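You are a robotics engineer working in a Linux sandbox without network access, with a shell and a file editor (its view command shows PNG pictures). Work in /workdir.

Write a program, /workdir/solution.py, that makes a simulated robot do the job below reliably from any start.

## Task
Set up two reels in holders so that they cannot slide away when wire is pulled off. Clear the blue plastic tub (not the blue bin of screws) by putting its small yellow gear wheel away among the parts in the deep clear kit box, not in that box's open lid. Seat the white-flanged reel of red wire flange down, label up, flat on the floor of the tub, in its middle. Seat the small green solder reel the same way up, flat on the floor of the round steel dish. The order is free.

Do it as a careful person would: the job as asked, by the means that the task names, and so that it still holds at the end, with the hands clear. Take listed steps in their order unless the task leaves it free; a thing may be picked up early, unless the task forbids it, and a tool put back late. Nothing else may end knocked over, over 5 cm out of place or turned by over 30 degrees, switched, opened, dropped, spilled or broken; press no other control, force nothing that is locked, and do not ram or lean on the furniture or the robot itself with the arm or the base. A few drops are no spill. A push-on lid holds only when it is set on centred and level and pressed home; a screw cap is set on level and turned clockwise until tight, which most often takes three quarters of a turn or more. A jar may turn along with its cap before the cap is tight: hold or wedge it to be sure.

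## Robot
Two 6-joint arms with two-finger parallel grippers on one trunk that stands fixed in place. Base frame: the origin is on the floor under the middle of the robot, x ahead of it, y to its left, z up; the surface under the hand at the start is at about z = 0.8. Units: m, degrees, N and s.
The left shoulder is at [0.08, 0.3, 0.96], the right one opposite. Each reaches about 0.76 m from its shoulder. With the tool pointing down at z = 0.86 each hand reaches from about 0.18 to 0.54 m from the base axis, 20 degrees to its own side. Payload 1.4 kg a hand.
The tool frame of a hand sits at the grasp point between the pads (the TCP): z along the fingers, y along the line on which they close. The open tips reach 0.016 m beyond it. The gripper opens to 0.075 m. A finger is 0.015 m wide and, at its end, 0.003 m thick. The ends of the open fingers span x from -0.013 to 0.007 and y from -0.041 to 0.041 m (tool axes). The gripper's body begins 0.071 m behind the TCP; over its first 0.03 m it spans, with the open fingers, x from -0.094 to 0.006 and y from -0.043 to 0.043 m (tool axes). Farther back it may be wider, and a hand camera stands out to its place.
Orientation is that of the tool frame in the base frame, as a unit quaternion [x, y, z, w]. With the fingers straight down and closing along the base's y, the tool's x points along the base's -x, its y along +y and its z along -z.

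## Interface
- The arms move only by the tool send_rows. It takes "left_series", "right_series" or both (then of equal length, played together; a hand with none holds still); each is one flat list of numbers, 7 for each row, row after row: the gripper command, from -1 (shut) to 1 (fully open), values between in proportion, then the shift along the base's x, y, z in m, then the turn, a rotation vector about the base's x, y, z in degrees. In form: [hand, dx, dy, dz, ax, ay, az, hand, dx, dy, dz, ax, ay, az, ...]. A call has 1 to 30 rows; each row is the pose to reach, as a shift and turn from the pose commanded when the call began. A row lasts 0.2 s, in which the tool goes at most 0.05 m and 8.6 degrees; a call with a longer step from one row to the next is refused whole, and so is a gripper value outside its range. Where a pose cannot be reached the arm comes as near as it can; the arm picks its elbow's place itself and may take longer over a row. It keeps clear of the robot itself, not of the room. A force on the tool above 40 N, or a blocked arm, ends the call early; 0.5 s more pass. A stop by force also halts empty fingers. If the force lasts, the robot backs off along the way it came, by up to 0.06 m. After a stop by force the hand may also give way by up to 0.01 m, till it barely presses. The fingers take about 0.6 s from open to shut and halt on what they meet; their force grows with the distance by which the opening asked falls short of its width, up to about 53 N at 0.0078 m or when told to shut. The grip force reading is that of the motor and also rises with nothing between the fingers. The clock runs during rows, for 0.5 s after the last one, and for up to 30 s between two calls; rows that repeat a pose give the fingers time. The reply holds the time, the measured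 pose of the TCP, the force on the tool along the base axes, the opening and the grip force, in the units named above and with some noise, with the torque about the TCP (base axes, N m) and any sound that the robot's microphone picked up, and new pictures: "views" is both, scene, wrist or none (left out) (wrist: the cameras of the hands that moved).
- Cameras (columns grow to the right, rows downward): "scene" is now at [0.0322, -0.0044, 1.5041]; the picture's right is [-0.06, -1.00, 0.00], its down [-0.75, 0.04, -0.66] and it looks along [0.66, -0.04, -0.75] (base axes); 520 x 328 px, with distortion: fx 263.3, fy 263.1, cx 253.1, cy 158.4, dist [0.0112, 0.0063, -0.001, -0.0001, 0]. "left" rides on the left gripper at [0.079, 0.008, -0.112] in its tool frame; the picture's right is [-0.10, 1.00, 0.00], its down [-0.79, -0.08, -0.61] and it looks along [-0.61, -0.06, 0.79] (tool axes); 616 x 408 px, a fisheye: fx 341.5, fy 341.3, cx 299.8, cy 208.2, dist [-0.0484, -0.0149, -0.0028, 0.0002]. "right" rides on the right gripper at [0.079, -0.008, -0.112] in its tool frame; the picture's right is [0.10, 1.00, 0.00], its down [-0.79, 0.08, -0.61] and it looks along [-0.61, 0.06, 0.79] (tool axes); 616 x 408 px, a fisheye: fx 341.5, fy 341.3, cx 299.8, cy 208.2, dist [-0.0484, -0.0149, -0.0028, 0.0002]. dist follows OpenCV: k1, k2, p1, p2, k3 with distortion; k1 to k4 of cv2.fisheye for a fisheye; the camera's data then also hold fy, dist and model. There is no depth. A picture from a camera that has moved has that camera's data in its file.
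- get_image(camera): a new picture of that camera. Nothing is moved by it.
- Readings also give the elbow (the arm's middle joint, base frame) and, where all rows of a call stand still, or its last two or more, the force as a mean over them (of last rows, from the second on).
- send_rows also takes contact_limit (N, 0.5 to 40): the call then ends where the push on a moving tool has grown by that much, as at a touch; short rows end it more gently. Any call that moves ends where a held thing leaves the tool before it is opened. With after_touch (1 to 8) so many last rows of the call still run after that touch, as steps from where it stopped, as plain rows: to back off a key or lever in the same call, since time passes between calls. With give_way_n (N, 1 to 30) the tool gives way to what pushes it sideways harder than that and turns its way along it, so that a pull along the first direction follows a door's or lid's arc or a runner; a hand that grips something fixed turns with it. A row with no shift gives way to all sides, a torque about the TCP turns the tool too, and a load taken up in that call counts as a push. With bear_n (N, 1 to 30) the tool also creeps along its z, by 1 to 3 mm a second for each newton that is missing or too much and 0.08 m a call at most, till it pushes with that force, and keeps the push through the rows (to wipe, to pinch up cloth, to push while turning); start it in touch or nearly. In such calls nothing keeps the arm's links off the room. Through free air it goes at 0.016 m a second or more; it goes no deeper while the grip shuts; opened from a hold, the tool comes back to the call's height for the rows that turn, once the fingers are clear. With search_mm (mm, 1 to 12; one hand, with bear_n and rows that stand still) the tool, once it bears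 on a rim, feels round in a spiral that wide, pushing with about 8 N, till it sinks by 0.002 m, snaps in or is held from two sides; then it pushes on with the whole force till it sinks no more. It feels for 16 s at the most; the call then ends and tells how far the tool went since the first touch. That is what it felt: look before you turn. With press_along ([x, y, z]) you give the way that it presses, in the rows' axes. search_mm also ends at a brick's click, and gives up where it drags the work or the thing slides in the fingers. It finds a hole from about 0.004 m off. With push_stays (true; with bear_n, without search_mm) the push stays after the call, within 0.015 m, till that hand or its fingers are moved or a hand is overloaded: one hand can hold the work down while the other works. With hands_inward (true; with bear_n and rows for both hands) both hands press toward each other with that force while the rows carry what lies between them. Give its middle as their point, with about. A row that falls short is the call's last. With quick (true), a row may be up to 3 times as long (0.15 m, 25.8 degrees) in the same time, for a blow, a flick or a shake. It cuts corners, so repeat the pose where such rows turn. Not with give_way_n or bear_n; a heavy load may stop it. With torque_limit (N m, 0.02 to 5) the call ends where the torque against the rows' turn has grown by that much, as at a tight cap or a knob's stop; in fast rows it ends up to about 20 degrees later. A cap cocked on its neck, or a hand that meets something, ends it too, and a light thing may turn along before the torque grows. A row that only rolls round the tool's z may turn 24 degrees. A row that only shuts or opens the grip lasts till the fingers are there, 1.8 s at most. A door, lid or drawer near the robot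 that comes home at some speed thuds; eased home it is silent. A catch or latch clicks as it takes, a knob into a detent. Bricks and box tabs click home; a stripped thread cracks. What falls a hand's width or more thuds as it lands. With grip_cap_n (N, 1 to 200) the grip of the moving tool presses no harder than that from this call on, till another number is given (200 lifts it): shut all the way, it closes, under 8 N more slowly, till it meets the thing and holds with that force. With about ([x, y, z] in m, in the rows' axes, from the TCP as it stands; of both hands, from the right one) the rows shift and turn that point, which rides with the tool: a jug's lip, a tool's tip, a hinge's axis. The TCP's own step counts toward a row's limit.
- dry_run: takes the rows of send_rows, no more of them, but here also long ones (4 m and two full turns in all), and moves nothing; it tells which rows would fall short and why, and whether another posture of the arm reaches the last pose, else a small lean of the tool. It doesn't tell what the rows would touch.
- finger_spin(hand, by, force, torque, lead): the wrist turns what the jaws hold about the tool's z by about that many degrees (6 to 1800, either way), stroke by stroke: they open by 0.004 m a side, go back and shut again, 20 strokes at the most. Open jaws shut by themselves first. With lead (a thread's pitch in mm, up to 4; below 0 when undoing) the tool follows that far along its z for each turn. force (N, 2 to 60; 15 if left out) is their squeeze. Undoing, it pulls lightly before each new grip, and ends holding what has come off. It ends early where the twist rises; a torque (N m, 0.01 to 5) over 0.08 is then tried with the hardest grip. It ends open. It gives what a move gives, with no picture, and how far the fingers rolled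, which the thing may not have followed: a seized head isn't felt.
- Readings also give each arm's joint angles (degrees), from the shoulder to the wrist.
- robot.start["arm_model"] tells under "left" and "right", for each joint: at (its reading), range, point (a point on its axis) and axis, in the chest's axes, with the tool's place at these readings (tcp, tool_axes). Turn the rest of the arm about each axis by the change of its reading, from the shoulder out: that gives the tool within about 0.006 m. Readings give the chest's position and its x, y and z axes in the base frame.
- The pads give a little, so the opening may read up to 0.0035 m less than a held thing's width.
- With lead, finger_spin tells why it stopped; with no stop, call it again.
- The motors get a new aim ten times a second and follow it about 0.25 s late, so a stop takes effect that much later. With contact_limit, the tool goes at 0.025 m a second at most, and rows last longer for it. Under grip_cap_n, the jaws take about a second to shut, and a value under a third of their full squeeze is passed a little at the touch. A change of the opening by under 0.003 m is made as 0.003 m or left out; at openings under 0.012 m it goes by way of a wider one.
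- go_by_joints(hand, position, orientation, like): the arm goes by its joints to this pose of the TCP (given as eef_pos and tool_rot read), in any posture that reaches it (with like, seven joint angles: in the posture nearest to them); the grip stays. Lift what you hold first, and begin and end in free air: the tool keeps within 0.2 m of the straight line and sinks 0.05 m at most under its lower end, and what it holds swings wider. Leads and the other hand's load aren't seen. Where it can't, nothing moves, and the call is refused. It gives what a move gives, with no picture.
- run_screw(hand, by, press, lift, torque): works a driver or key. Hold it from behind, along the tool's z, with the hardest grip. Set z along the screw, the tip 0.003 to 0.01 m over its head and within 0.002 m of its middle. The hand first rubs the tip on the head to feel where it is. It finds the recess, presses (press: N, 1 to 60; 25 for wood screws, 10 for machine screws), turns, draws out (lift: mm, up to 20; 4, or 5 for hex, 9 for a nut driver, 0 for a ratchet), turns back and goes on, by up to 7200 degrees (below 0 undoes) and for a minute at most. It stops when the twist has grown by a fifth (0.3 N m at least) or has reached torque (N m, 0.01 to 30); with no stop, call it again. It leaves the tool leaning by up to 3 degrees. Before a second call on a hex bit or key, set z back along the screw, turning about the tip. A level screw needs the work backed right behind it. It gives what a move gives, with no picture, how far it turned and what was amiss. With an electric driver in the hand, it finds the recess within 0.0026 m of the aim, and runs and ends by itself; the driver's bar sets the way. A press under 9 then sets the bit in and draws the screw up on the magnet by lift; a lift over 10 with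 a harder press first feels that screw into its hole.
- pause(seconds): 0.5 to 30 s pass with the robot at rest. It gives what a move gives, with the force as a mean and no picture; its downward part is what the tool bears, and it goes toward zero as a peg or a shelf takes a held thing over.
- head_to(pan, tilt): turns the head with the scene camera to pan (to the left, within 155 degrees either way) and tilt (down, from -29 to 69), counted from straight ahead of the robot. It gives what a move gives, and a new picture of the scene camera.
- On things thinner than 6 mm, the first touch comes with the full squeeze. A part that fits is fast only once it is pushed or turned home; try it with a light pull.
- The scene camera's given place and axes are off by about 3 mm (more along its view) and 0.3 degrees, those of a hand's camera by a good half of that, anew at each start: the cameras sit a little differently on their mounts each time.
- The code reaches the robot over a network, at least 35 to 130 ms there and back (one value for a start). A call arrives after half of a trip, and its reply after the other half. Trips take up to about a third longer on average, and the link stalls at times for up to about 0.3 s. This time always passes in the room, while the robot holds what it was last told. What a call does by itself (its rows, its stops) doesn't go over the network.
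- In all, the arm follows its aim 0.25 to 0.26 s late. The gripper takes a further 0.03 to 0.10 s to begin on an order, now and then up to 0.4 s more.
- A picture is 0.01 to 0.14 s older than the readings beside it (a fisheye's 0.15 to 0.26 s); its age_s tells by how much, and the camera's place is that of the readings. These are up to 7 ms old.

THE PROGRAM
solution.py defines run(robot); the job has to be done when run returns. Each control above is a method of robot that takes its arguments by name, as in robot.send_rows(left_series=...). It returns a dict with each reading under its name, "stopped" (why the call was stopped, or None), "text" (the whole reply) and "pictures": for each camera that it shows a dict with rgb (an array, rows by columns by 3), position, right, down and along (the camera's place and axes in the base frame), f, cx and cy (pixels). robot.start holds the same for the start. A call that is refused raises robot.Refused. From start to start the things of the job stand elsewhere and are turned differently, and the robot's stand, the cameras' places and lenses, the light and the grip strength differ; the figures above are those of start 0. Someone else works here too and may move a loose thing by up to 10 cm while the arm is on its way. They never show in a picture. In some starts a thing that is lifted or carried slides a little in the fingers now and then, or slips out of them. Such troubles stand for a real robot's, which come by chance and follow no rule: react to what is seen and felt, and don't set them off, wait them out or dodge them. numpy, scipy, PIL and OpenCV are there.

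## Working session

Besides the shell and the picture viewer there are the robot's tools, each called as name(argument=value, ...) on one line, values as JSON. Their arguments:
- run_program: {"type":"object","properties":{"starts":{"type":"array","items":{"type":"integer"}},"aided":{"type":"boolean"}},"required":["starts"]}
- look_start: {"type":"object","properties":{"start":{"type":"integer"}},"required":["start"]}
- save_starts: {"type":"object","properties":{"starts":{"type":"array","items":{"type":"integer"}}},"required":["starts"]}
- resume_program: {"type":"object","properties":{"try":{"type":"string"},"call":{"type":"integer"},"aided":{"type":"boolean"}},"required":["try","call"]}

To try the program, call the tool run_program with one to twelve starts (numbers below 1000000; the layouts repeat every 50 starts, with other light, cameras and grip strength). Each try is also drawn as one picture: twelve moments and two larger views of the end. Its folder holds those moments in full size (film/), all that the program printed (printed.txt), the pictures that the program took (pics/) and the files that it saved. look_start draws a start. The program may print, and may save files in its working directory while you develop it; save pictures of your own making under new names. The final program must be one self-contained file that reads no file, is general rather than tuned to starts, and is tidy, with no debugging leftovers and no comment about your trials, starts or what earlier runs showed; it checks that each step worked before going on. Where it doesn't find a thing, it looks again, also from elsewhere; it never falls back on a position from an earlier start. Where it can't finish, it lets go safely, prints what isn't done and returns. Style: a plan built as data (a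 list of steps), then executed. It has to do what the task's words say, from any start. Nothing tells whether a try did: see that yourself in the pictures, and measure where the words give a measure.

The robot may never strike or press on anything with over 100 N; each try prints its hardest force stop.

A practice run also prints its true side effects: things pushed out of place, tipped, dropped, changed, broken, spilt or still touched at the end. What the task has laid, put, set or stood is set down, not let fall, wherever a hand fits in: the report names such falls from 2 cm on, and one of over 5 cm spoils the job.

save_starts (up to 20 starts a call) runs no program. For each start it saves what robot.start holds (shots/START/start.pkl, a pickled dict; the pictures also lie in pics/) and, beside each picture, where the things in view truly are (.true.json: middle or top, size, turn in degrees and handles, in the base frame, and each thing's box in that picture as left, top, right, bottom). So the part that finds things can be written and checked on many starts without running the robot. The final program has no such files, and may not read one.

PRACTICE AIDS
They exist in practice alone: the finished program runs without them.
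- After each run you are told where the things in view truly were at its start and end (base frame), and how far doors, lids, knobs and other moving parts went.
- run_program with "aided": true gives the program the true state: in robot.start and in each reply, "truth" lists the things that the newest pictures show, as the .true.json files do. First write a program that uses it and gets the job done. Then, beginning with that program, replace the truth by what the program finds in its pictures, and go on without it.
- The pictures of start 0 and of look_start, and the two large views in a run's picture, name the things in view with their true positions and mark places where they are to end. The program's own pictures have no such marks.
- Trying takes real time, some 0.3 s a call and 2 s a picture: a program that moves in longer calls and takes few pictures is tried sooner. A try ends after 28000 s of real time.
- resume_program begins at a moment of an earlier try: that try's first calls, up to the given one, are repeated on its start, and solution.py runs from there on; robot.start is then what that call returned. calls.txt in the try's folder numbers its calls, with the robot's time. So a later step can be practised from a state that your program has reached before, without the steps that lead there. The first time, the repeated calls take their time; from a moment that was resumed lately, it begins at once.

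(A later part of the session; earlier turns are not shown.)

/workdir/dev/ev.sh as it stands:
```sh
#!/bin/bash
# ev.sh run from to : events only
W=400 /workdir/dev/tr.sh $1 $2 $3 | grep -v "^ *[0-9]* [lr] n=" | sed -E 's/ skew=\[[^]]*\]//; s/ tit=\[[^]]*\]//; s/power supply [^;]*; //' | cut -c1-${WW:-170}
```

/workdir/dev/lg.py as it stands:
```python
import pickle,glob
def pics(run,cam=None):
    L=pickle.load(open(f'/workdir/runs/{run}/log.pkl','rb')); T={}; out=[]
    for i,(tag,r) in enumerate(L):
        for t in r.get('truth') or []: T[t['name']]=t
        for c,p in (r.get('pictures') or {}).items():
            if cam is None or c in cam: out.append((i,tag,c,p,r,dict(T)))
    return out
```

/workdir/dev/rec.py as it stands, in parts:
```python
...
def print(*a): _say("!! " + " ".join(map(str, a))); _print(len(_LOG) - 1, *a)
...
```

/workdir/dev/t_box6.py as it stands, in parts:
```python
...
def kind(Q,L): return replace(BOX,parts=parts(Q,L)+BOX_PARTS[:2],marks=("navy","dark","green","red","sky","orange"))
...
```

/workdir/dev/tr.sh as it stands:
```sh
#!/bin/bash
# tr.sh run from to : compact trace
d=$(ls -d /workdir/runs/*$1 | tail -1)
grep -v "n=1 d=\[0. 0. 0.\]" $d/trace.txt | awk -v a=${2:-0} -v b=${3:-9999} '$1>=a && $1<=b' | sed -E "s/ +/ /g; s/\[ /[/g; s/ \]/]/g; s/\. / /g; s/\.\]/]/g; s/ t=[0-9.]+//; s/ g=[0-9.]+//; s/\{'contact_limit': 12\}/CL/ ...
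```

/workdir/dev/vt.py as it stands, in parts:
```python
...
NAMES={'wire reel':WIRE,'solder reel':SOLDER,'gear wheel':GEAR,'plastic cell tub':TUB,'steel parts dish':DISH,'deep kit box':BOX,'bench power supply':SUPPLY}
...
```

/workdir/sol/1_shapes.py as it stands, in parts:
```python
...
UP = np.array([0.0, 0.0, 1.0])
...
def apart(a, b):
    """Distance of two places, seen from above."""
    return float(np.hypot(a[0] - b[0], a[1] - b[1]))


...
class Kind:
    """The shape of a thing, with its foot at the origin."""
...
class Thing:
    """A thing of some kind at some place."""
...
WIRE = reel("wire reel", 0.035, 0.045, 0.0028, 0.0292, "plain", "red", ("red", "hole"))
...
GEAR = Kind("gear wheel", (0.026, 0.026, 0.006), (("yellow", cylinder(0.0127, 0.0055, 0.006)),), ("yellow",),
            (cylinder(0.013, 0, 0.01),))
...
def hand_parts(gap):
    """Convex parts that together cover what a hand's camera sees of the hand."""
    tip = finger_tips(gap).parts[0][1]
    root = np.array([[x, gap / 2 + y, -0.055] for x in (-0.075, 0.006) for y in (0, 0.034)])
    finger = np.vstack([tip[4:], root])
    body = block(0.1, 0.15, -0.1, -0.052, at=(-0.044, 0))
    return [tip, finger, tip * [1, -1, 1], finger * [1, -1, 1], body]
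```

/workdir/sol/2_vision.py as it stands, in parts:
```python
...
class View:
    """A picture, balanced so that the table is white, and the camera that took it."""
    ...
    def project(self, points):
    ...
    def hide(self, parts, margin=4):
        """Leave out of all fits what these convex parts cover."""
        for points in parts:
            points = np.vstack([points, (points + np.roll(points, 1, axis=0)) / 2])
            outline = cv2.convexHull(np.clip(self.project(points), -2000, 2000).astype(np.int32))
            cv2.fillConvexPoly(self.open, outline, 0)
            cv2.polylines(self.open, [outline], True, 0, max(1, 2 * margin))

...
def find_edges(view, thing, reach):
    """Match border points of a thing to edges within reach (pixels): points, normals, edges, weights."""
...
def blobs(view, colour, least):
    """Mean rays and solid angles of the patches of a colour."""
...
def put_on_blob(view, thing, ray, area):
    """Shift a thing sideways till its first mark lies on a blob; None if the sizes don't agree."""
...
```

View /workdir/tmp/m.png

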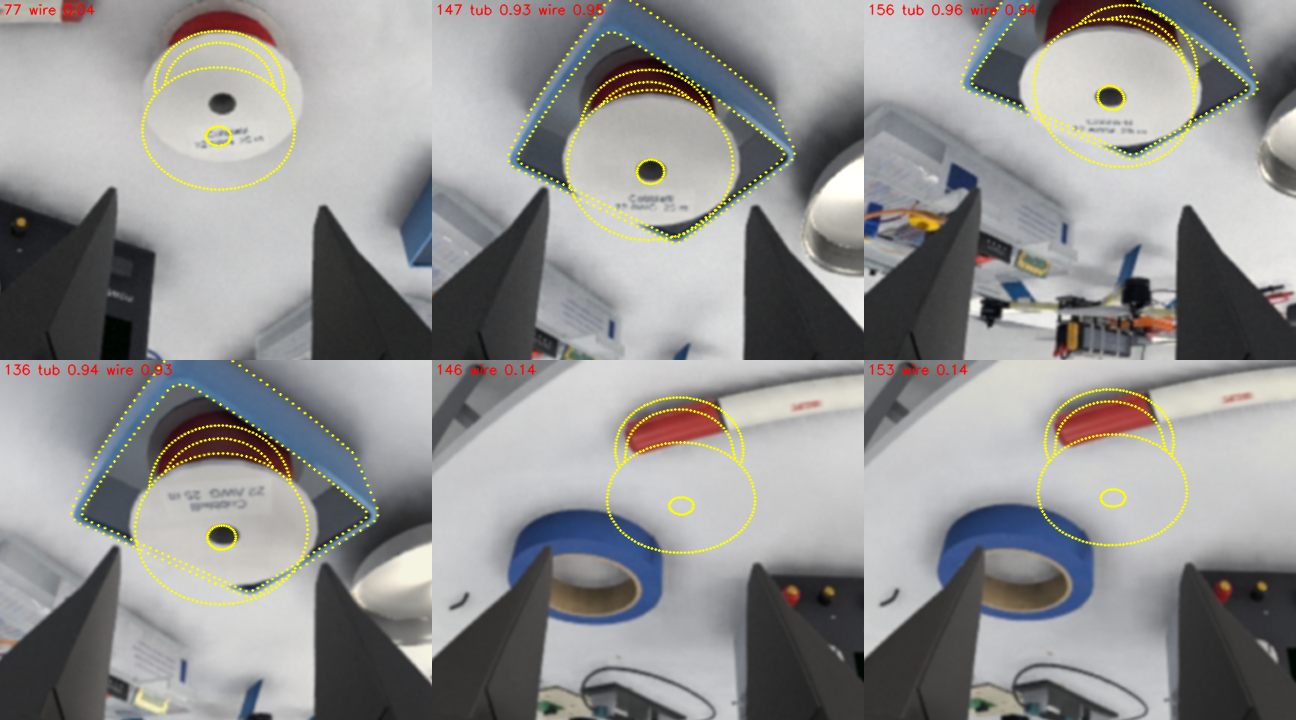

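```bash
cd /workdir && cat > dev/lv.py <<'E'
# helpers: load a hand view from a run as the program saw it
exec(open('/workdir/dev/vt.py').read())
_C={}
def load(run):
    if run not in _C: _C[run]=pickle.load(open(glob.glob(f'/workdir/runs/*{run}')[-1]+'/log.pkl','rb'))
    return _C[run]
KK={k.name:k for k in NAMES.values()}
def hview(run,i):
    name,k,rep,ex=load(run)[i]; v=View(list(rep['pictures'].values())[0]); v.eye,v.axes=ex['eye'],ex['axes']
    v.hide([ex['place']+p@ex['tool'].T for p in hand_parts(ex['gap'])])
    if ex['fits']: v.eye,v.axes=ex['fits'][-1][6:8]
    return v,[(Thing(KK[f[0]],f[1],f[2]),Thing(KK[f[0]],f[3],f[4],f[5])) for f in ex['fits']]
def truth(rep): return {NAMES[t['name']]:t for t in rep.get('truth',[]) if t['name'] in NAMES}
E
cat > tmp/t.py <<'E'
exec(open('/workdir/dev/lv.py').read())
def support(view,thing):
    p,n,e,w=find_edges(view,thing,2)
    if not len(w): return 0
    r=((view.project(p)-e)*n).sum(1)
    return float(np.mean(w*np.exp(-r**2/2)))
for run,i in(('011_start1',147),('011_start1',156),('011_start1',203),('011_start1',208),('011_start2',136),('011_start3',137),('011_start3',258),('011_start3',263),('011_start1',77)):
    v,F=hview(run,i); print(run,i)
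    print('   ',' | '.join(f"{b.lean:.0f} s{b.score:.2f} e{support(v,b):.2f}" for a,b in F if b.kind is WIRE))
v,F=hview('011_start1',77)
for ray,area in blobs(v,'red',60): print(v.project(v.eye+ray),area,put_on_blob(v,Thing(WIRE,UP*.8),ray,area))
for a,b in F: print(a.foot*1000,b.foot*1000,b.score)
print(truth(load('011_start1')[77][2])[WIRE])
E
python3 tmp/t.py
```

```text
011_start1 147
    1 s0.81 e0.56 | 1 s0.81 e0.57 | 1 s0.91 e0.59 | 1 s0.90 e0.57 | 18 s0.63 e0.17 | 19 s0.46 e0.14 | 20 s0.42 e0.14 | 19 s0.49 e0.17 | 18 s0.70 e0.17 | 17 s0.95 e0.22
011_start1 156
    14 s0.92 e0.22 | 14 s0.94 e0.22 | 28 s0.94 e0.11 | 15 s0.67 e0.21 | 1 s0.85 e0.66 | 17 s0.63 e0.19 | 29 s0.55 e0.12 | 35 s0.00 e0.13
011_start1 203
    1 s0.77 e0.59 | 14 s0.80 e0.20 | 19 s0.06 e0.09 | 29 s0.49 e0.13 | 17 s0.48 e0.13 | 1 s0.76 e0.58 | 16 s0.95 e0.25 | 29 s0.00 e0.20 | 34 s0.38 e0.09
011_start1 208
    12 s0.70 e0.20 | 15 s0.69 e0.20 | 10 s0.90 e0.31 | 2 s0.76 e0.61 | 21 s0.40 e0.13 | 31 s0.37 e0.13 | 37 s0.28 e0.12 | 26 s0.00 e0.17
011_start2 136
    1 s0.81 e0.50 | 1 s0.81 e0.50 | 1 s0.93 e0.53 | 1 s0.92 e0.52 | 19 s0.69 e0.11 | 18 s0.51 e0.11 | 19 s0.52 e0.14 | 20 s0.50 e0.11 | 18 s0.72 e0.12 | 19 s0.93 e0.11
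011_start3 137
    1 s0.86 e0.58 | 1 s0.86 e0.59 | 1 s0.91 e0.58 | 1 s0.91 e0.58 | 19 s0.60 e0.16 | 19 s0.50 e0.15 | 19 s0.48 e0.17 | 19 s0.55 e0.15 | 18 s0.74 e0.16 | 18 s0.93 e0.18
011_start3 258
    1 s0.69 e0.60 | 15 s0.77 e0.22 | 15 s0.79 e0.19 | 30 s0.43 e0.14 | 17 s0.48 e0.14 | 1 s0.69 e0.58 | 16 s0.92 e0.22 | 30 s0.00 e0.18 | 36 s0.30 e0.09
011_start3 263
    20 s0.13 e0.22 | 17 s0.13 e0.17
011_start1 77
    0 s0.04 e0.13
[[54.9 18.4]] 222 Thing(kind=Kind(name='wire reel', size=(0.07, 0.07, 0.045), parts=(('hole', array([[ 0.,  0., -0.],
       [ 0.,  0., -0.],
       [ 0.,  0., -0.],
       [ 0.,  0., -0.],
       [ 0.,  0., -0.],
       [ 0.,  0., -0.],
       [ 0.,  0., -0.],
       [ 0.,  0., -0.],
       [ 0.,  0., -0.],
       [ 0.,  0., -0.],
       [ 0.,  0., -0.],
       [-0.,  0., -0.],
       [-0.,  0., -0.],
       [-0.,  0., -0.],
       [-0.,  0., -0.],
       [-0.,  0., -0.],
       [-0.,  0., -0.],
       [-0.,  0., -0.],
       [-0.,  0., -0.],
       [-0.,  0., -0.],
       [-0.,  0., -0.],
       [-0., -0., -0.],
       [-0., -0., -0.],
       [-0., -0., -0.],
       [-0., -0., -0.],
       [-0., -0., -0.],
       [-0., -0., -0.],
       [-0., -0., -0.],
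       [-0., -0., -0.],
       [-0., -0., -0.],
       [-0., -0., -0.],
       [ 0., -0., -0.],
       [ 0., -0., -0.],
       [ 0., -0., -0.],
       [ 0., -0., -0.],
       [ 0., -0., -0.],
       [ 0., -0., -0.],
       [ 0., -0., -0.],
       [ 0., -0., -0.],
       [ 0., -0., -0.]])), ('plain', array([[ 0.,  0.,  0.],
       [ 0.,  0.,  0.],
       [ 0.,  0.,  0.],
       [ 0.,  0.,  0.],
       [ 0.,  0.,  0.],
       [ 0.,  0.,  0.],
       [ 0.,  0.,  0.],
       [ 0.,  0.,  0.],
       [ 0.,  0.,  0.],
       [ 0.,  0.,  0.],
       [ 0.,  0.,  0.],
       [-0.,  0.,  0.],
       [-0.,  0.,  0.],
       [-0.,  0.,  0.],
       [-0.,  0.,  0.],
       [-0.,  0.,  0.],
       [-0.,  0.,  0.],
       [-0.,  0.,  0.],
       [-0.,  0.,  0.],
       [-0.,  0.,  0.],
       [-0.,  0.,  0.],
       [-0., -0.,  0.],
       [-0., -0.,  0.],
       [-0., -0.,  0.],
       [-0., -0.,  0.],
       [-0., -0.,  0.],
       [-0., -0.,  0.],
       [-0., -0.,  0.],
       [-0., -0.,  0.],
       [-0., -0.,  0.],
       [-0., -0.,  0.],
       [ 0., -0.,  0.],
       [ 0., -0.,  0.],
       [ 0., -0.,  0.],
       [ 0., -0.,  0.],
       [ 0., -0.,  0.],
       [ 0., -0.,  0.],
       [ 0., -0.,  0.],
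       [ 0., -0.,  0.],
       [ 0., -0.,  0.],
       [ 0.,  0.,  0.],
       [ 0.,  0.,  0.],
       [ 0.,  0.,  0.],
       [ 0.,  0.,  0.],
       [ 0.,  0.,  0.],
       [ 0.,  0.,  0.],
       [ 0.,  0.,  0.],
       [ 0.,  0.,  0.],
       [ 0.,  0.,  0.],
       [ 0.,  0.,  0.],
       [ 0.,  0.,  0.],
       [-0.,  0.,  0.],
       [-0.,  0.,  0.],
       [-0.,  0.,  0.],
       [-0.,  0.,  0.],
       [-0.,  0.,  0.],
       [-0.,  0.,  0.],
       [-0.,  0.,  0.],
       [-0.,  0.,  0.],
       [-0.,  0.,  0.],
       [-0.,  0.,  0.],
       [-0., -0.,  0.],
       [-0., -0.,  0.],
       [-0., -0.,  0.],
       [-0., -0.,  0.],
       [-0., -0.,  0.],
       [-0., -0.,  0.],
       [-0., -0.,  0.],
       [-0., -0.,  0.],
       [-0., -0.,  0.],
       [-0., -0.,  0.],
       [ 0., -0.,  0.],
       [ 0., -0.,  0.],
       [ 0., -0.,  0.],
       [ 0., -0.,  0.],
       [ 0., -0.,  0.],
       [ 0., -0.,  0.],
       [ 0., -0.,  0.],
       [ 0., -0.,  0.],
       [ 0., -0.,  0.]])), ('red', array([[ 0.,  0.,  0.],
       [ 0.,  0.,  0.],
       [ 0.,  0.,  0.],
       [ 0.,  0.,  0.],
       [ 0.,  0.,  0.],
       [ 0.,  0.,  0.],
       [ 0.,  0.,  0.],
       [ 0.,  0.,  0.],
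       [ 0.,  0.,  0.],
       [ 0.,  0.,  0.],
       [ 0.,  0.,  0.],
       [-0.,  0.,  0.],
       [-0.,  0.,  0.],
       [-0.,  0.,  0.],
       [-0.,  0.,  0.],
       [-0.,  0.,  0.],
       [-0.,  0.,  0.],
       [-0.,  0.,  0.],
       [-0.,  0.,  0.],
       [-0.,  0.,  0.],
       [-0.,  0.,  0.],
       [-0., -0.,  0.],
       [-0., -0.,  0.],
       [-0., -0.,  0.],
       [-0., -0.,  0.],
       [-0., -0.,  0.],
       [-0., -0.,  0.],
       [-0., -0.,  0.],
       [-0., -0.,  0.],
       [-0., -0.,  0.],
       [-0., -0.,  0.],
       [ 0., -0.,  0.],
       [ 0., -0.,  0.],
       [ 0., -0.,  0.],
       [ 0., -0.,  0.],
       [ 0., -0.,  0.],
       [ 0., -0.,  0.],
       [ 0., -0.,  0.],
       [ 0., -0.,  0.],
       [ 0., -0.,  0.],
       [ 0.,  0.,  0.],
       [ 0.,  0.,  0.],
       [ 0.,  0.,  0.],
       [ 0.,  0.,  0.],
       [ 0.,  0.,  0.],
       [ 0.,  0.,  0.],
       [ 0.,  0.,  0.],
       [ 0.,  0.,  0.],
       [ 0.,  0.,  0.],
       [ 0.,  0.,  0.],
       [ 0.,  0.,  0.],
       [-0.,  0.,  0.],
       [-0.,  0.,  0.],
       [-0.,  0.,  0.],
       [-0.,  0.,  0.],
       [-0.,  0.,  0.],
       [-0.,  0.,  0.],
       [-0.,  0.,  0.],
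       [-0.,  0.,  0.],
       [-0.,  0.,  0.],
       [-0.,  0.,  0.],
       [-0., -0.,  0.],
       [-0., -0.,  0.],
       [-0., -0.,  0.],
       [-0., -0.,  0.],
       [-0., -0.,  0.],
       [-0., -0.,  0.],
       [-0., -0.,  0.],
       [-0., -0.,  0.],
       [-0., -0.,  0.],
       [-0., -0.,  0.],
       [ 0., -0.,  0.],
       [ 0., -0.,  0.],
       [ 0., -0.,  0.],
       [ 0., -0.,  0.],
       [ 0., -0.,  0.],
       [ 0., -0.,  0.],
       [ 0., -0.,  0.],
       [ 0., -0.,  0.],
       [ 0., -0.,  0.]])), ('plain', array([[ 0.,  0.,  0.],
       [ 0.,  0.,  0.],
       [ 0.,  0.,  0.],
       [ 0.,  0.,  0.],
       [ 0.,  0.,  0.],
       [ 0.,  0.,  0.],
       [ 0.,  0.,  0.],
       [ 0.,  0.,  0.],
       [ 0.,  0.,  0.],
       [ 0.,  0.,  0.],
       [ 0.,  0.,  0.],
       [-0.,  0.,  0.],
       [-0.,  0.,  0.],
       [-0.,  0.,  0.],
       [-0.,  0.,  0.],
       [-0.,  0.,  0.],
       [-0.,  0.,  0.],
       [-0.,  0.,  0.],
       [-0.,  0.,  0.],
       [-0.,  0.,  0.],
       [-0.,  0.,  0.],
       [-0., -0.,  0.],
       [-0., -0.,  0.],
       [-0., -0.,  0.],
       [-0., -0.,  0.],
       [-0., -0.,  0.],
       [-0., -0.,  0.],
       [-0., -0.,  0.],
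       [-0., -0.,  0.],
       [-0., -0.,  0.],
       [-0., -0.,  0.],
       [ 0., -0.,  0.],
       [ 0., -0.,  0.],
       [ 0., -0.,  0.],
       [ 0., -0.,  0.],
       [ 0., -0.,  0.],
       [ 0., -0.,  0.],
       [ 0., -0.,  0.],
       [ 0., -0.,  0.],
       [ 0., -0.,  0.],
       [ 0.,  0.,  0.],
       [ 0.,  0.,  0.],
       [ 0.,  0.,  0.],
       [ 0.,  0.,  0.],
       [ 0.,  0.,  0.],
       [ 0.,  0.,  0.],
       [ 0.,  0.,  0.],
       [ 0.,  0.,  0.],
       [ 0.,  0.,  0.],
       [ 0.,  0.,  0.],
       [ 0.,  0.,  0.],
       [-0.,  0.,  0.],
       [-0.,  0.,  0.],
       [-0.,  0.,  0.],
       [-0.,  0.,  0.],
       [-0.,  0.,  0.],
       [-0.,  0.,  0.],
       [-0.,  0.,  0.],
       [-0.,  0.,  0.],
       [-0.,  0.,  0.],
       [-0.,  0.,  0.],
       [-0., -0.,  0.],
       [-0., -0.,  0.],
       [-0., -0.,  0.],
       [-0., -0.,  0.],
       [-0., -0.,  0.],
       [-0., -0.,  0.],
       [-0., -0.,  0.],
       [-0., -0.,  0.],
       [-0., -0.,  0.],
       [-0., -0.,  0.],
       [ 0., -0.,  0.],
       [ 0., -0.,  0.],
       [ 0., -0.,  0.],
       [ 0., -0.,  0.],
       [ 0., -0.,  0.],
       [ 0., -0.,  0.],
       [ 0., -0.,  0.],
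       [ 0., -0.,  0.],
       [ 0., -0.,  0.]])), ('hole', array([[ 0.,  0.,  0.],
       [ 0.,  0.,  0.],
       [ 0.,  0.,  0.],
       [ 0.,  0.,  0.],
       [ 0.,  0.,  0.],
       [ 0.,  0.,  0.],
       [ 0.,  0.,  0.],
       [ 0.,  0.,  0.],
       [ 0.,  0.,  0.],
       [ 0.,  0.,  0.],
       [ 0.,  0.,  0.],
       [-0.,  0.,  0.],
       [-0.,  0.,  0.],
       [-0.,  0.,  0.],
       [-0.,  0.,  0.],
       [-0.,  0.,  0.],
       [-0.,  0.,  0.],
       [-0.,  0.,  0.],
       [-0.,  0.,  0.],
       [-0.,  0.,  0.],
       [-0.,  0.,  0.],
       [-0., -0.,  0.],
       [-0., -0.,  0.],
       [-0., -0.,  0.],
       [-0., -0.,  0.],
       [-0., -0.,  0.],
       [-0., -0.,  0.],
       [-0., -0.,  0.],
       [-0., -0.,  0.],
       [-0., -0.,  0.],
       [-0., -0.,  0.],
       [ 0., -0.,  0.],
       [ 0., -0.,  0.],
       [ 0., -0.,  0.],
       [ 0., -0.,  0.],
       [ 0., -0.,  0.],
       [ 0., -0.,  0.],
       [ 0., -0.,  0.],
       [ 0., -0.,  0.],
       [ 0., -0.,  0.]]))), marks=('red', 'hole'), solids=(array([[ 0.,  0.,  0.],
       [ 0.,  0.,  0.],
       [ 0.,  0.,  0.],
       [ 0.,  0.,  0.],
       [ 0.,  0.,  0.],
       [ 0.,  0.,  0.],
       [ 0.,  0.,  0.],
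       [ 0.,  0.,  0.],
       [ 0.,  0.,  0.],
       [ 0.,  0.,  0.],
       [ 0.,  0.,  0.],
       [-0.,  0.,  0.],
       [-0.,  0.,  0.],
       [-0.,  0.,  0.],
       [-0.,  0.,  0.],
       [-0.,  0.,  0.],
       [-0.,  0.,  0.],
       [-0.,  0.,  0.],
       [-0.,  0.,  0.],
       [-0.,  0.,  0.],
       [-0.,  0.,  0.],
       [-0., -0.,  0.],
       [-0., -0.,  0.],
       [-0., -0.,  0.],
       [-0., -0.,  0.],
       [-0., -0.,  0.],
       [-0., -0.,  0.],
       [-0., -0.,  0.],
       [-0., -0.,  0.],
       [-0., -0.,  0.],
       [-0., -0.,  0.],
       [ 0., -0.,  0.],
       [ 0., -0.,  0.],
       [ 0., -0.,  0.],
       [ 0., -0.,  0.],
       [ 0., -0.,  0.],
       [ 0., -0.,  0.],
       [ 0., -0.,  0.],
       [ 0., -0.,  0.],
       [ 0., -0.,  0.],
       [ 0.,  0.,  0.],
       [ 0.,  0.,  0.],
       [ 0.,  0.,  0.],
       [ 0.,  0.,  0.],
       [ 0.,  0.,  0.],
       [ 0.,  0.,  0.],
       [ 0.,  0.,  0.],
       [ 0.,  0.,  0.],
       [ 0.,  0.,  0.],
       [ 0.,  0.,  0.],
       [ 0.,  0.,  0.],
       [-0.,  0.,  0.],
       [-0.,  0.,  0.],
       [-0.,  0.,  0.],
       [-0.,  0.,  0.],
       [-0.,  0.,  0.],
       [-0.,  0.,  0.],
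       [-0.,  0.,  0.],
       [-0.,  0.,  0.],
       [-0.,  0.,  0.],
       [-0.,  0.,  0.],
       [-0., -0.,  0.],
       [-0., -0.,  0.],
       [-0., -0.,  0.],
       [-0., -0.,  0.],
       [-0., -0.,  0.],
       [-0., -0.,  0.],
       [-0., -0.,  0.],
       [-0., -0.,  0.],
       [-0., -0.,  0.],
       [-0., -0.,  0.],
       [ 0., -0.,  0.],
       [ 0., -0.,  0.],
       [ 0., -0.,  0.],
       [ 0., -0.,  0.],
       [ 0., -0.,  0.],
       [ 0., -0.,  0.],
       [ 0., -0.,  0.],
       [ 0., -0.,  0.],
       [ 0., -0.,  0.]]),), period=0.0, sure=0.4), foot=array([ 0.3, -0.5,  0.8]), axes=array([[1., 0., 0.],
       [0., 1., 0.],
       [0., 0., 1.]]), score=0.0)
[[179.9   9.2]] 287 None
[[303.9  21.5]] 1280 None
[[105.7 181.2]] 175 None
[[551.5 307.6]] 219 Thing(kind=Kind(name='wire reel', size=(0.07, 0.07, 0.045), parts=(('hole', array([[ 0.,  0., -0.],
       [ 0.,  0., -0.],
       [ 0.,  0., -0.],
       [ 0.,  0., -0.],
       [ 0.,  0., -0.],
       [ 0.,  0., -0.],
       [ 0.,  0., -0.],
       [ 0.,  0., -0.],
       [ 0.,  0., -0.],
       [ 0.,  0., -0.],
       [ 0.,  0., -0.],
       [-0.,  0., -0.],
       [-0.,  0., -0.],
       [-0.,  0., -0.],
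       [-0.,  0., -0.],
       [-0.,  0., -0.],
       [-0.,  0., -0.],
       [-0.,  0., -0.],
       [-0.,  0., -0.],
       [-0.,  0., -0.],
       [-0.,  0., -0.],
       [-0., -0., -0.],
       [-0., -0., -0.],
       [-0., -0., -0.],
       [-0., -0., -0.],
       [-0., -0., -0.],
       [-0., -0., -0.],
       [-0., -0., -0.],
       [-0., -0., -0.],
       [-0., -0., -0.],
       [-0., -0., -0.],
       [ 0., -0., -0.],
       [ 0., -0., -0.],
       [ 0., -0., -0.],
       [ 0., -0., -0.],
       [ 0., -0., -0.],
       [ 0., -0., -0.],
       [ 0., -0., -0.],
       [ 0., -0., -0.],
       [ 0., -0., -0.]])), ('plain', array([[ 0.,  0.,  0.],
       [ 0.,  0.,  0.],
       [ 0.,  0.,  0.],
       [ 0.,  0.,  0.],
       [ 0.,  0.,  0.],
       [ 0.,  0.,  0.],
       [ 0.,  0.,  0.],
       [ 0.,  0.,  0.],
       [ 0.,  0.,  0.],
       [ 0.,  0.,  0.],
       [ 0.,  0.,  0.],
       [-0.,  0.,  0.],
       [-0.,  0.,  0.],
       [-0.,  0.,  0.],
       [-0.,  0.,  0.],
       [-0.,  0.,  0.],
       [-0.,  0.,  0.],
       [-0.,  0.,  0.],
       [-0.,  0.,  0.],
       [-0.,  0.,  0.],
       [-0.,  0.,  0.],
       [-0., -0.,  0.],
       [-0., -0.,  0.],
       [-0., -0.,  0.],
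       [-0., -0.,  0.],
       [-0., -0.,  0.],
       [-0., -0.,  0.],
       [-0., -0.,  0.],
       [-0., -0.,  0.],
       [-0., -0.,  0.],
       [-0., -0.,  0.],
       [ 0., -0.,  0.],
       [ 0., -0.,  0.],
       [ 0., -0.,  0.],
       [ 0., -0.,  0.],
       [ 0., -0.,  0.],
       [ 0., -0.,  0.],
       [ 0., -0.,  0.],
       [ 0., -0.,  0.],
       [ 0., -0.,  0.],
       [ 0.,  0.,  0.],
       [ 0.,  0.,  0.],
       [ 0.,  0.,  0.],
       [ 0.,  0.,  0.],
       [ 0.,  0.,  0.],
       [ 0.,  0.,  0.],
       [ 0.,  0.,  0.],
       [ 0.,  0.,  0.],
       [ 0.,  0.,  0.],
       [ 0.,  0.,  0.],
       [ 0.,  0.,  0.],
       [-0.,  0.,  0.],
       [-0.,  0.,  0.],
       [-0.,  0.,  0.],
       [-0.,  0.,  0.],
       [-0.,  0.,  0.],
       [-0.,  0.,  0.],
       [-0.,  0.,  0.],
       [-0.,  0.,  0.],
       [-0.,  0.,  0.],
       [-0.,  0.,  0.],
       [-0., -0.,  0.],
       [-0., -0.,  0.],
       [-0., -0.,  0.],
       [-0., -0.,  0.],
       [-0., -0.,  0.],
       [-0., -0.,  0.],
       [-0., -0.,  0.],
       [-0., -0.,  0.],
       [-0., -0.,  0.],
       [-0., -0.,  0.],
       [ 0., -0.,  0.],
       [ 0., -0.,  0.],
       [ 0., -0.,  0.],
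       [ 0., -0.,  0.],
       [ 0., -0.,  0.],
       [ 0., -0.,  0.],
       [ 0., -0.,  0.],
       [ 0., -0.,  0.],
       [ 0., -0.,  0.]])), ('red', array([[ 0.,  0.,  0.],
       [ 0.,  0.,  0.],
       [ 0.,  0.,  0.],
       [ 0.,  0.,  0.],
       [ 0.,  0.,  0.],
       [ 0.,  0.,  0.],
       [ 0.,  0.,  0.],
       [ 0.,  0.,  0.],
       [ 0.,  0.,  0.],
       [ 0.,  0.,  0.],
       [ 0.,  0.,  0.],
       [-0.,  0.,  0.],
       [-0.,  0.,  0.],
       [-0.,  0.,  0.],
       [-0.,  0.,  0.],
       [-0.,  0.,  0.],
       [-0.,  0.,  0.],
       [-0.,  0.,  0.],
       [-0.,  0.,  0.],
       [-0.,  0.,  0.],
       [-0.,  0.,  0.],
       [-0., -0.,  0.],
       [-0., -0.,  0.],
       [-0., -0.,  0.],
       [-0., -0.,  0.],
       [-0., -0.,  0.],
       [-0., -0.,  0.],
       [-0., -0.,  0.],
       [-0., -0.,  0.],
       [-0., -0.,  0.],
       [-0., -0.,  0.],
       [ 0., -0.,  0.],
       [ 0., -0.,  0.],
       [ 0., -0.,  0.],
       [ 0., -0.,  0.],
       [ 0., -0.,  0.],
       [ 0., -0.,  0.],
       [ 0., -0.,  0.],
       [ 0., -0.,  0.],
       [ 0., -0.,  0.],
       [ 0.,  0.,  0.],
       [ 0.,  0.,  0.],
       [ 0.,  0.,  0.],
       [ 0.,  0.,  0.],
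       [ 0.,  0.,  0.],
       [ 0.,  0.,  0.],
       [ 0.,  0.,  0.],
       [ 0.,  0.,  0.],
       [ 0.,  0.,  0.],
       [ 0.,  0.,  0.],
       [ 0.,  0.,  0.],
       [-0.,  0.,  0.],
       [-0.,  0.,  0.],
       [-0.,  0.,  0.],
       [-0.,  0.,  0.],
       [-0.,  0.,  0.],
       [-0.,  0.,  0.],
       [-0.,  0.,  0.],
       [-0.,  0.,  0.],
       [-0.,  0.,  0.],
       [-0.,  0.,  0.],
       [-0., -0.,  0.],
       [-0., -0.,  0.],
       [-0., -0.,  0.],
       [-0., -0.,  0.],
       [-0., -0.,  0.],
       [-0., -0.,  0.],
       [-0., -0.,  0.],
       [-0., -0.,  0.],
       [-0., -0.,  0.],
       [-0., -0.,  0.],
       [ 0., -0.,  0.],
       [ 0., -0.,  0.],
       [ 0., -0.,  0.],
       [ 0., -0.,  0.],
       [ 0., -0.,  0.],
       [ 0., -0.,  0.],
       [ 0., -0.,  0.],
       [ 0., -0.,  0.],
       [ 0., -0.,  0.]])), ('plain', array([[ 0.,  0.,  0.],
       [ 0.,  0.,  0.],
       [ 0.,  0.,  0.],
       [ 0.,  0.,  0.],
       [ 0.,  0.,  0.],
       [ 0.,  0.,  0.],
       [ 0.,  0.,  0.],
       [ 0.,  0.,  0.],
       [ 0.,  0.,  0.],
       [ 0.,  0.,  0.],
       [ 0.,  0.,  0.],
       [-0.,  0.,  0.],
       [-0.,  0.,  0.],
       [-0.,  0.,  0.],
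       [-0.,  0.,  0.],
       [-0.,  0.,  0.],
       [-0.,  0.,  0.],
       [-0.,  0.,  0.],
       [-0.,  0.,  0.],
       [-0.,  0.,  0.],
       [-0.,  0.,  0.],
       [-0., -0.,  0.],
       [-0., -0.,  0.],
       [-0., -0.,  0.],
       [-0., -0.,  0.],
       [-0., -0.,  0.],
       [-0., -0.,  0.],
       [-0., -0.,  0.],
       [-0., -0.,  0.],
       [-0., -0.,  0.],
       [-0., -0.,  0.],
       [ 0., -0.,  0.],
       [ 0., -0.,  0.],
       [ 0., -0.,  0.],
       [ 0., -0.,  0.],
       [ 0., -0.,  0.],
       [ 0., -0.,  0.],
       [ 0., -0.,  0.],
       [ 0., -0.,  0.],
       [ 0., -0.,  0.],
       [ 0.,  0.,  0.],
       [ 0.,  0.,  0.],
       [ 0.,  0.,  0.],
       [ 0.,  0.,  0.],
       [ 0.,  0.,  0.],
       [ 0.,  0.,  0.],
       [ 0.,  0.,  0.],
       [ 0.,  0.,  0.],
       [ 0.,  0.,  0.],
       [ 0.,  0.,  0.],
       [ 0.,  0.,  0.],
       [-0.,  0.,  0.],
       [-0.,  0.,  0.],
       [-0.,  0.,  0.],
       [-0.,  0.,  0.],
       [-0.,  0.,  0.],
       [-0.,  0.,  0.],
       [-0.,  0.,  0.],
       [-0.,  0.,  0.],
       [-0.,  0.,  0.],
       [-0.,  0.,  0.],
       [-0., -0.,  0.],
       [-0., -0.,  0.],
       [-0., -0.,  0.],
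       [-0., -0.,  0.],
       [-0., -0.,  0.],
       [-0., -0.,  0.],
       [-0., -0.,  0.],
       [-0., -0.,  0.],
       [-0., -0.,  0.],
       [-0., -0.,  0.],
       [ 0., -0.,  0.],
       [ 0., -0.,  0.],
       [ 0., -0.,  0.],
       [ 0., -0.,  0.],
       [ 0., -0.,  0.],
       [ 0., -0.,  0.],
       [ 0., -0.,  0.],
       [ 0., -0.,  0.],
       [ 0., -0.,  0.]])), ('hole', array([[ 0.,  0.,  0.],
       [ 0.,  0.,  0.],
       [ 0.,  0.,  0.],
       [ 0.,  0.,  0.],
       [ 0.,  0.,  0.],
       [ 0.,  0.,  0.],
       [ 0.,  0.,  0.],
       [ 0.,  0.,  0.],
       [ 0.,  0.,  0.],
       [ 0.,  0.,  0.],
       [ 0.,  0.,  0.],
       [-0.,  0.,  0.],
       [-0.,  0.,  0.],
       [-0.,  0.,  0.],
       [-0.,  0.,  0.],
       [-0.,  0.,  0.],
       [-0.,  0.,  0.],
       [-0.,  0.,  0.],
       [-0.,  0.,  0.],
       [-0.,  0.,  0.],
       [-0.,  0.,  0.],
       [-0., -0.,  0.],
       [-0., -0.,  0.],
       [-0., -0.,  0.],
       [-0., -0.,  0.],
       [-0., -0.,  0.],
       [-0., -0.,  0.],
       [-0., -0.,  0.],
       [-0., -0.,  0.],
       [-0., -0.,  0.],
       [-0., -0.,  0.],
       [ 0., -0.,  0.],
       [ 0., -0.,  0.],
       [ 0., -0.,  0.],
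       [ 0., -0.,  0.],
       [ 0., -0.,  0.],
       [ 0., -0.,  0.],
       [ 0., -0.,  0.],
       [ 0., -0.,  0.],
       [ 0., -0.,  0.]]))), marks=('red', 'hole'), solids=(array([[ 0.,  0.,  0.],
       [ 0.,  0.,  0.],
       [ 0.,  0.,  0.],
       [ 0.,  0.,  0.],
       [ 0.,  0.,  0.],
       [ 0.,  0.,  0.],
       [ 0.,  0.,  0.],
       [ 0.,  0.,  0.],
       [ 0.,  0.,  0.],
       [ 0.,  0.,  0.],
       [ 0.,  0.,  0.],
       [-0.,  0.,  0.],
       [-0.,  0.,  0.],
       [-0.,  0.,  0.],
       [-0.,  0.,  0.],
       [-0.,  0.,  0.],
       [-0.,  0.,  0.],
       [-0.,  0.,  0.],
       [-0.,  0.,  0.],
       [-0.,  0.,  0.],
       [-0.,  0.,  0.],
       [-0., -0.,  0.],
       [-0., -0.,  0.],
       [-0., -0.,  0.],
       [-0., -0.,  0.],
       [-0., -0.,  0.],
       [-0., -0.,  0.],
       [-0., -0.,  0.],
       [-0., -0.,  0.],
       [-0., -0.,  0.],
       [-0., -0.,  0.],
       [ 0., -0.,  0.],
       [ 0., -0.,  0.],
       [ 0., -0.,  0.],
       [ 0., -0.,  0.],
       [ 0., -0.,  0.],
       [ 0., -0.,  0.],
       [ 0., -0.,  0.],
       [ 0., -0.,  0.],
       [ 0., -0.,  0.],
       [ 0.,  0.,  0.],
       [ 0.,  0.,  0.],
       [ 0.,  0.,  0.],
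       [ 0.,  0.,  0.],
       [ 0.,  0.,  0.],
       [ 0.,  0.,  0.],
       [ 0.,  0.,  0.],
       [ 0.,  0.,  0.],
       [ 0.,  0.,  0.],
       [ 0.,  0.,  0.],
       [ 0.,  0.,  0.],
       [-0.,  0.,  0.],
       [-0.,  0.,  0.],
       [-0.,  0.,  0.],
       [-0.,  0.,  0.],
       [-0.,  0.,  0.],
       [-0.,  0.,  0.],
       [-0.,  0.,  0.],
       [-0.,  0.,  0.],
       [-0.,  0.,  0.],
       [-0.,  0.,  0.],
       [-0., -0.,  0.],
       [-0., -0.,  0.],
       [-0., -0.,  0.],
       [-0., -0.,  0.],
       [-0., -0.,  0.],
       [-0., -0.,  0.],
       [-0., -0.,  0.],
       [-0., -0.,  0.],
       [-0., -0.,  0.],
       [-0., -0.,  0.],
       [ 0., -0.,  0.],
       [ 0., -0.,  0.],
       [ 0., -0.,  0.],
       [ 0., -0.,  0.],
       [ 0., -0.,  0.],
       [ 0., -0.,  0.],
       [ 0., -0.,  0.],
       [ 0., -0.,  0.],
       [ 0., -0.,  0.]]),), period=0.0, sure=0.4), foot=array([0.9, 0.4, 0.8]), axes=array([[1., 0., 0.],
       [0., 1., 0.],
       [0., 0., 1.]]), score=0.0)
[ 391.  -276.4  800. ] [ 392.7 -276.6  799.3] 0.038387556870778404
{'name': 'wire reel', 'centre': [0.379, -0.276, 0.822], 'size': [0.07, 0.07, 0.045], 'yaw': 101.0, 'tilt': 0, 'foot_top_z': [0.8, 0.845]}
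```

```bash
cd /workdir
cat >> dev/vt.py <<'E'
Kind.__repr__=lambda k:k.name
E
cat > tmp/t.py <<'E'
exec(open('/workdir/dev/lv.py').read())
def support(view,thing):
    p,n,e,w=find_edges(view,thing,2)
    if not len(w): return 0
    r=((view.project(p)-e)*n).sum(1)
    return float(np.mean(w*np.exp(-r**2/2)))
R={}
for run in('010_start0','011_start9','011_start1','011_start2','011_start3'):
    L=load(run)
    for i,(name,k,rep,ex) in enumerate(L):
        if not ex.get('fits'): continue
        T=truth(rep)
        if name=='get_image': v,F=hview(run,i)
        else: v=View(rep['pictures']['scene']); F=[(None,Thing(KK[f[0]],f[3],f[4],f[5])) for f in ex['fits']]
        for a,b in F:
            if b.score<.3: continue
            good=b.kind in T and apart(b.middle,T[b.kind]['centre'])<.025 and (b.lean<7 or b.kind is GEAR)
            if b.kind not in T: continue
            R.setdefault((name,b.kind.name,good),[]).append((b.score,support(v,b)))
for k in sorted(R):
    E=np.array(R[k])*100; print(k,len(E),'score',np.percentile(E[:,0],[0,10,50,100]),'supp',np.percentile(E[:,1],[0,10,50,100]))
E
python3 tmp/t.py
```

```text
('get_image', 'gear wheel', False) 1 score [36.6 36.6 36.6 36.6] supp [17.2 17.2 17.2 17.2]
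('get_image', 'gear wheel', True) 87 score [44.2 64.8 89.4 96. ] supp [22.2 59.3 84.2 98.5]
('get_image', 'kit box', False) 1 score [48.3 48.3 48.3 48.3] supp [24. 24. 24. 24.]
('get_image', 'kit box', True) 27 score [31.2 47.  62.7 79.7] supp [18.  20.3 36.7 46.9]
('get_image', 'solder reel', False) 29 score [38.2 60.9 72.9 77.8] supp [20.8 24.2 32.4 38.8]
('get_image', 'solder reel', True) 80 score [66.8 75.3 81.4 87.5] supp [49.8 63.2 77.4 91.9]
('get_image', 'tub', False) 4 score [34.8 35.6 42.7 52.8] supp [0.  0.  1.1 3.7]
('get_image', 'tub', True) 137 score [32.8 73.3 94.2 99.5] supp [ 3.4 12.7 43.7 65.1]
('get_image', 'wire reel', False) 156 score [34.5 40.4 58.6 95.8] supp [ 7.8 11.4 16.3 32.3]
('get_image', 'wire reel', True) 148 score [68.7 80.6 95.9 99.7] supp [25.6 49.6 56.7 70.8]
('head_to', 'gear wheel', False) 22 score [81.5 81.8 82.9 85.6] supp [74.1 82.  90.4 99.2]
('head_to', 'gear wheel', True) 76 score [74.3 83.3 84.4 88.3] supp [45.3 79.3 89.6 99.1]
('head_to', 'kit box', True) 49 score [64.4 66.8 69.2 73.4] supp [54.1 55.9 57.3 62.4]
('head_to', 'power supply', False) 62 score [30.6 34.4 45.2 61.4] supp [ 5.1 10.  22.5 42.7]
('head_to', 'power supply', True) 49 score [82.6 83.5 86.9 89.6] supp [45.3 52.6 61.  72.9]
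('head_to', 'solder reel', False) 35 score [30.1 33.6 43.  52.6] supp [10.9 13.4 18.8 40.9]
('head_to', 'solder reel', True) 57 score [32.8 62.8 68.6 72.4] supp [20.5 56.9 68.2 78.4]
('head_to', 'tub', False) 22 score [30.8 33.2 37.4 58.6] supp [22.  26.  34.  42.6]
('head_to', 'tub', True) 49 score [35.6 52.3 82.8 93.6] supp [17.6 24.3 70.2 77.9]
('head_to', 'wire reel', False) 64 score [30.1 30.7 33.9 55.8] supp [16.8 21.2 43.8 66.7]
('head_to', 'wire reel', True) 28 score [30.9 34.4 80.6 85.7] supp [44.7 59.  66.6 80.6]
```

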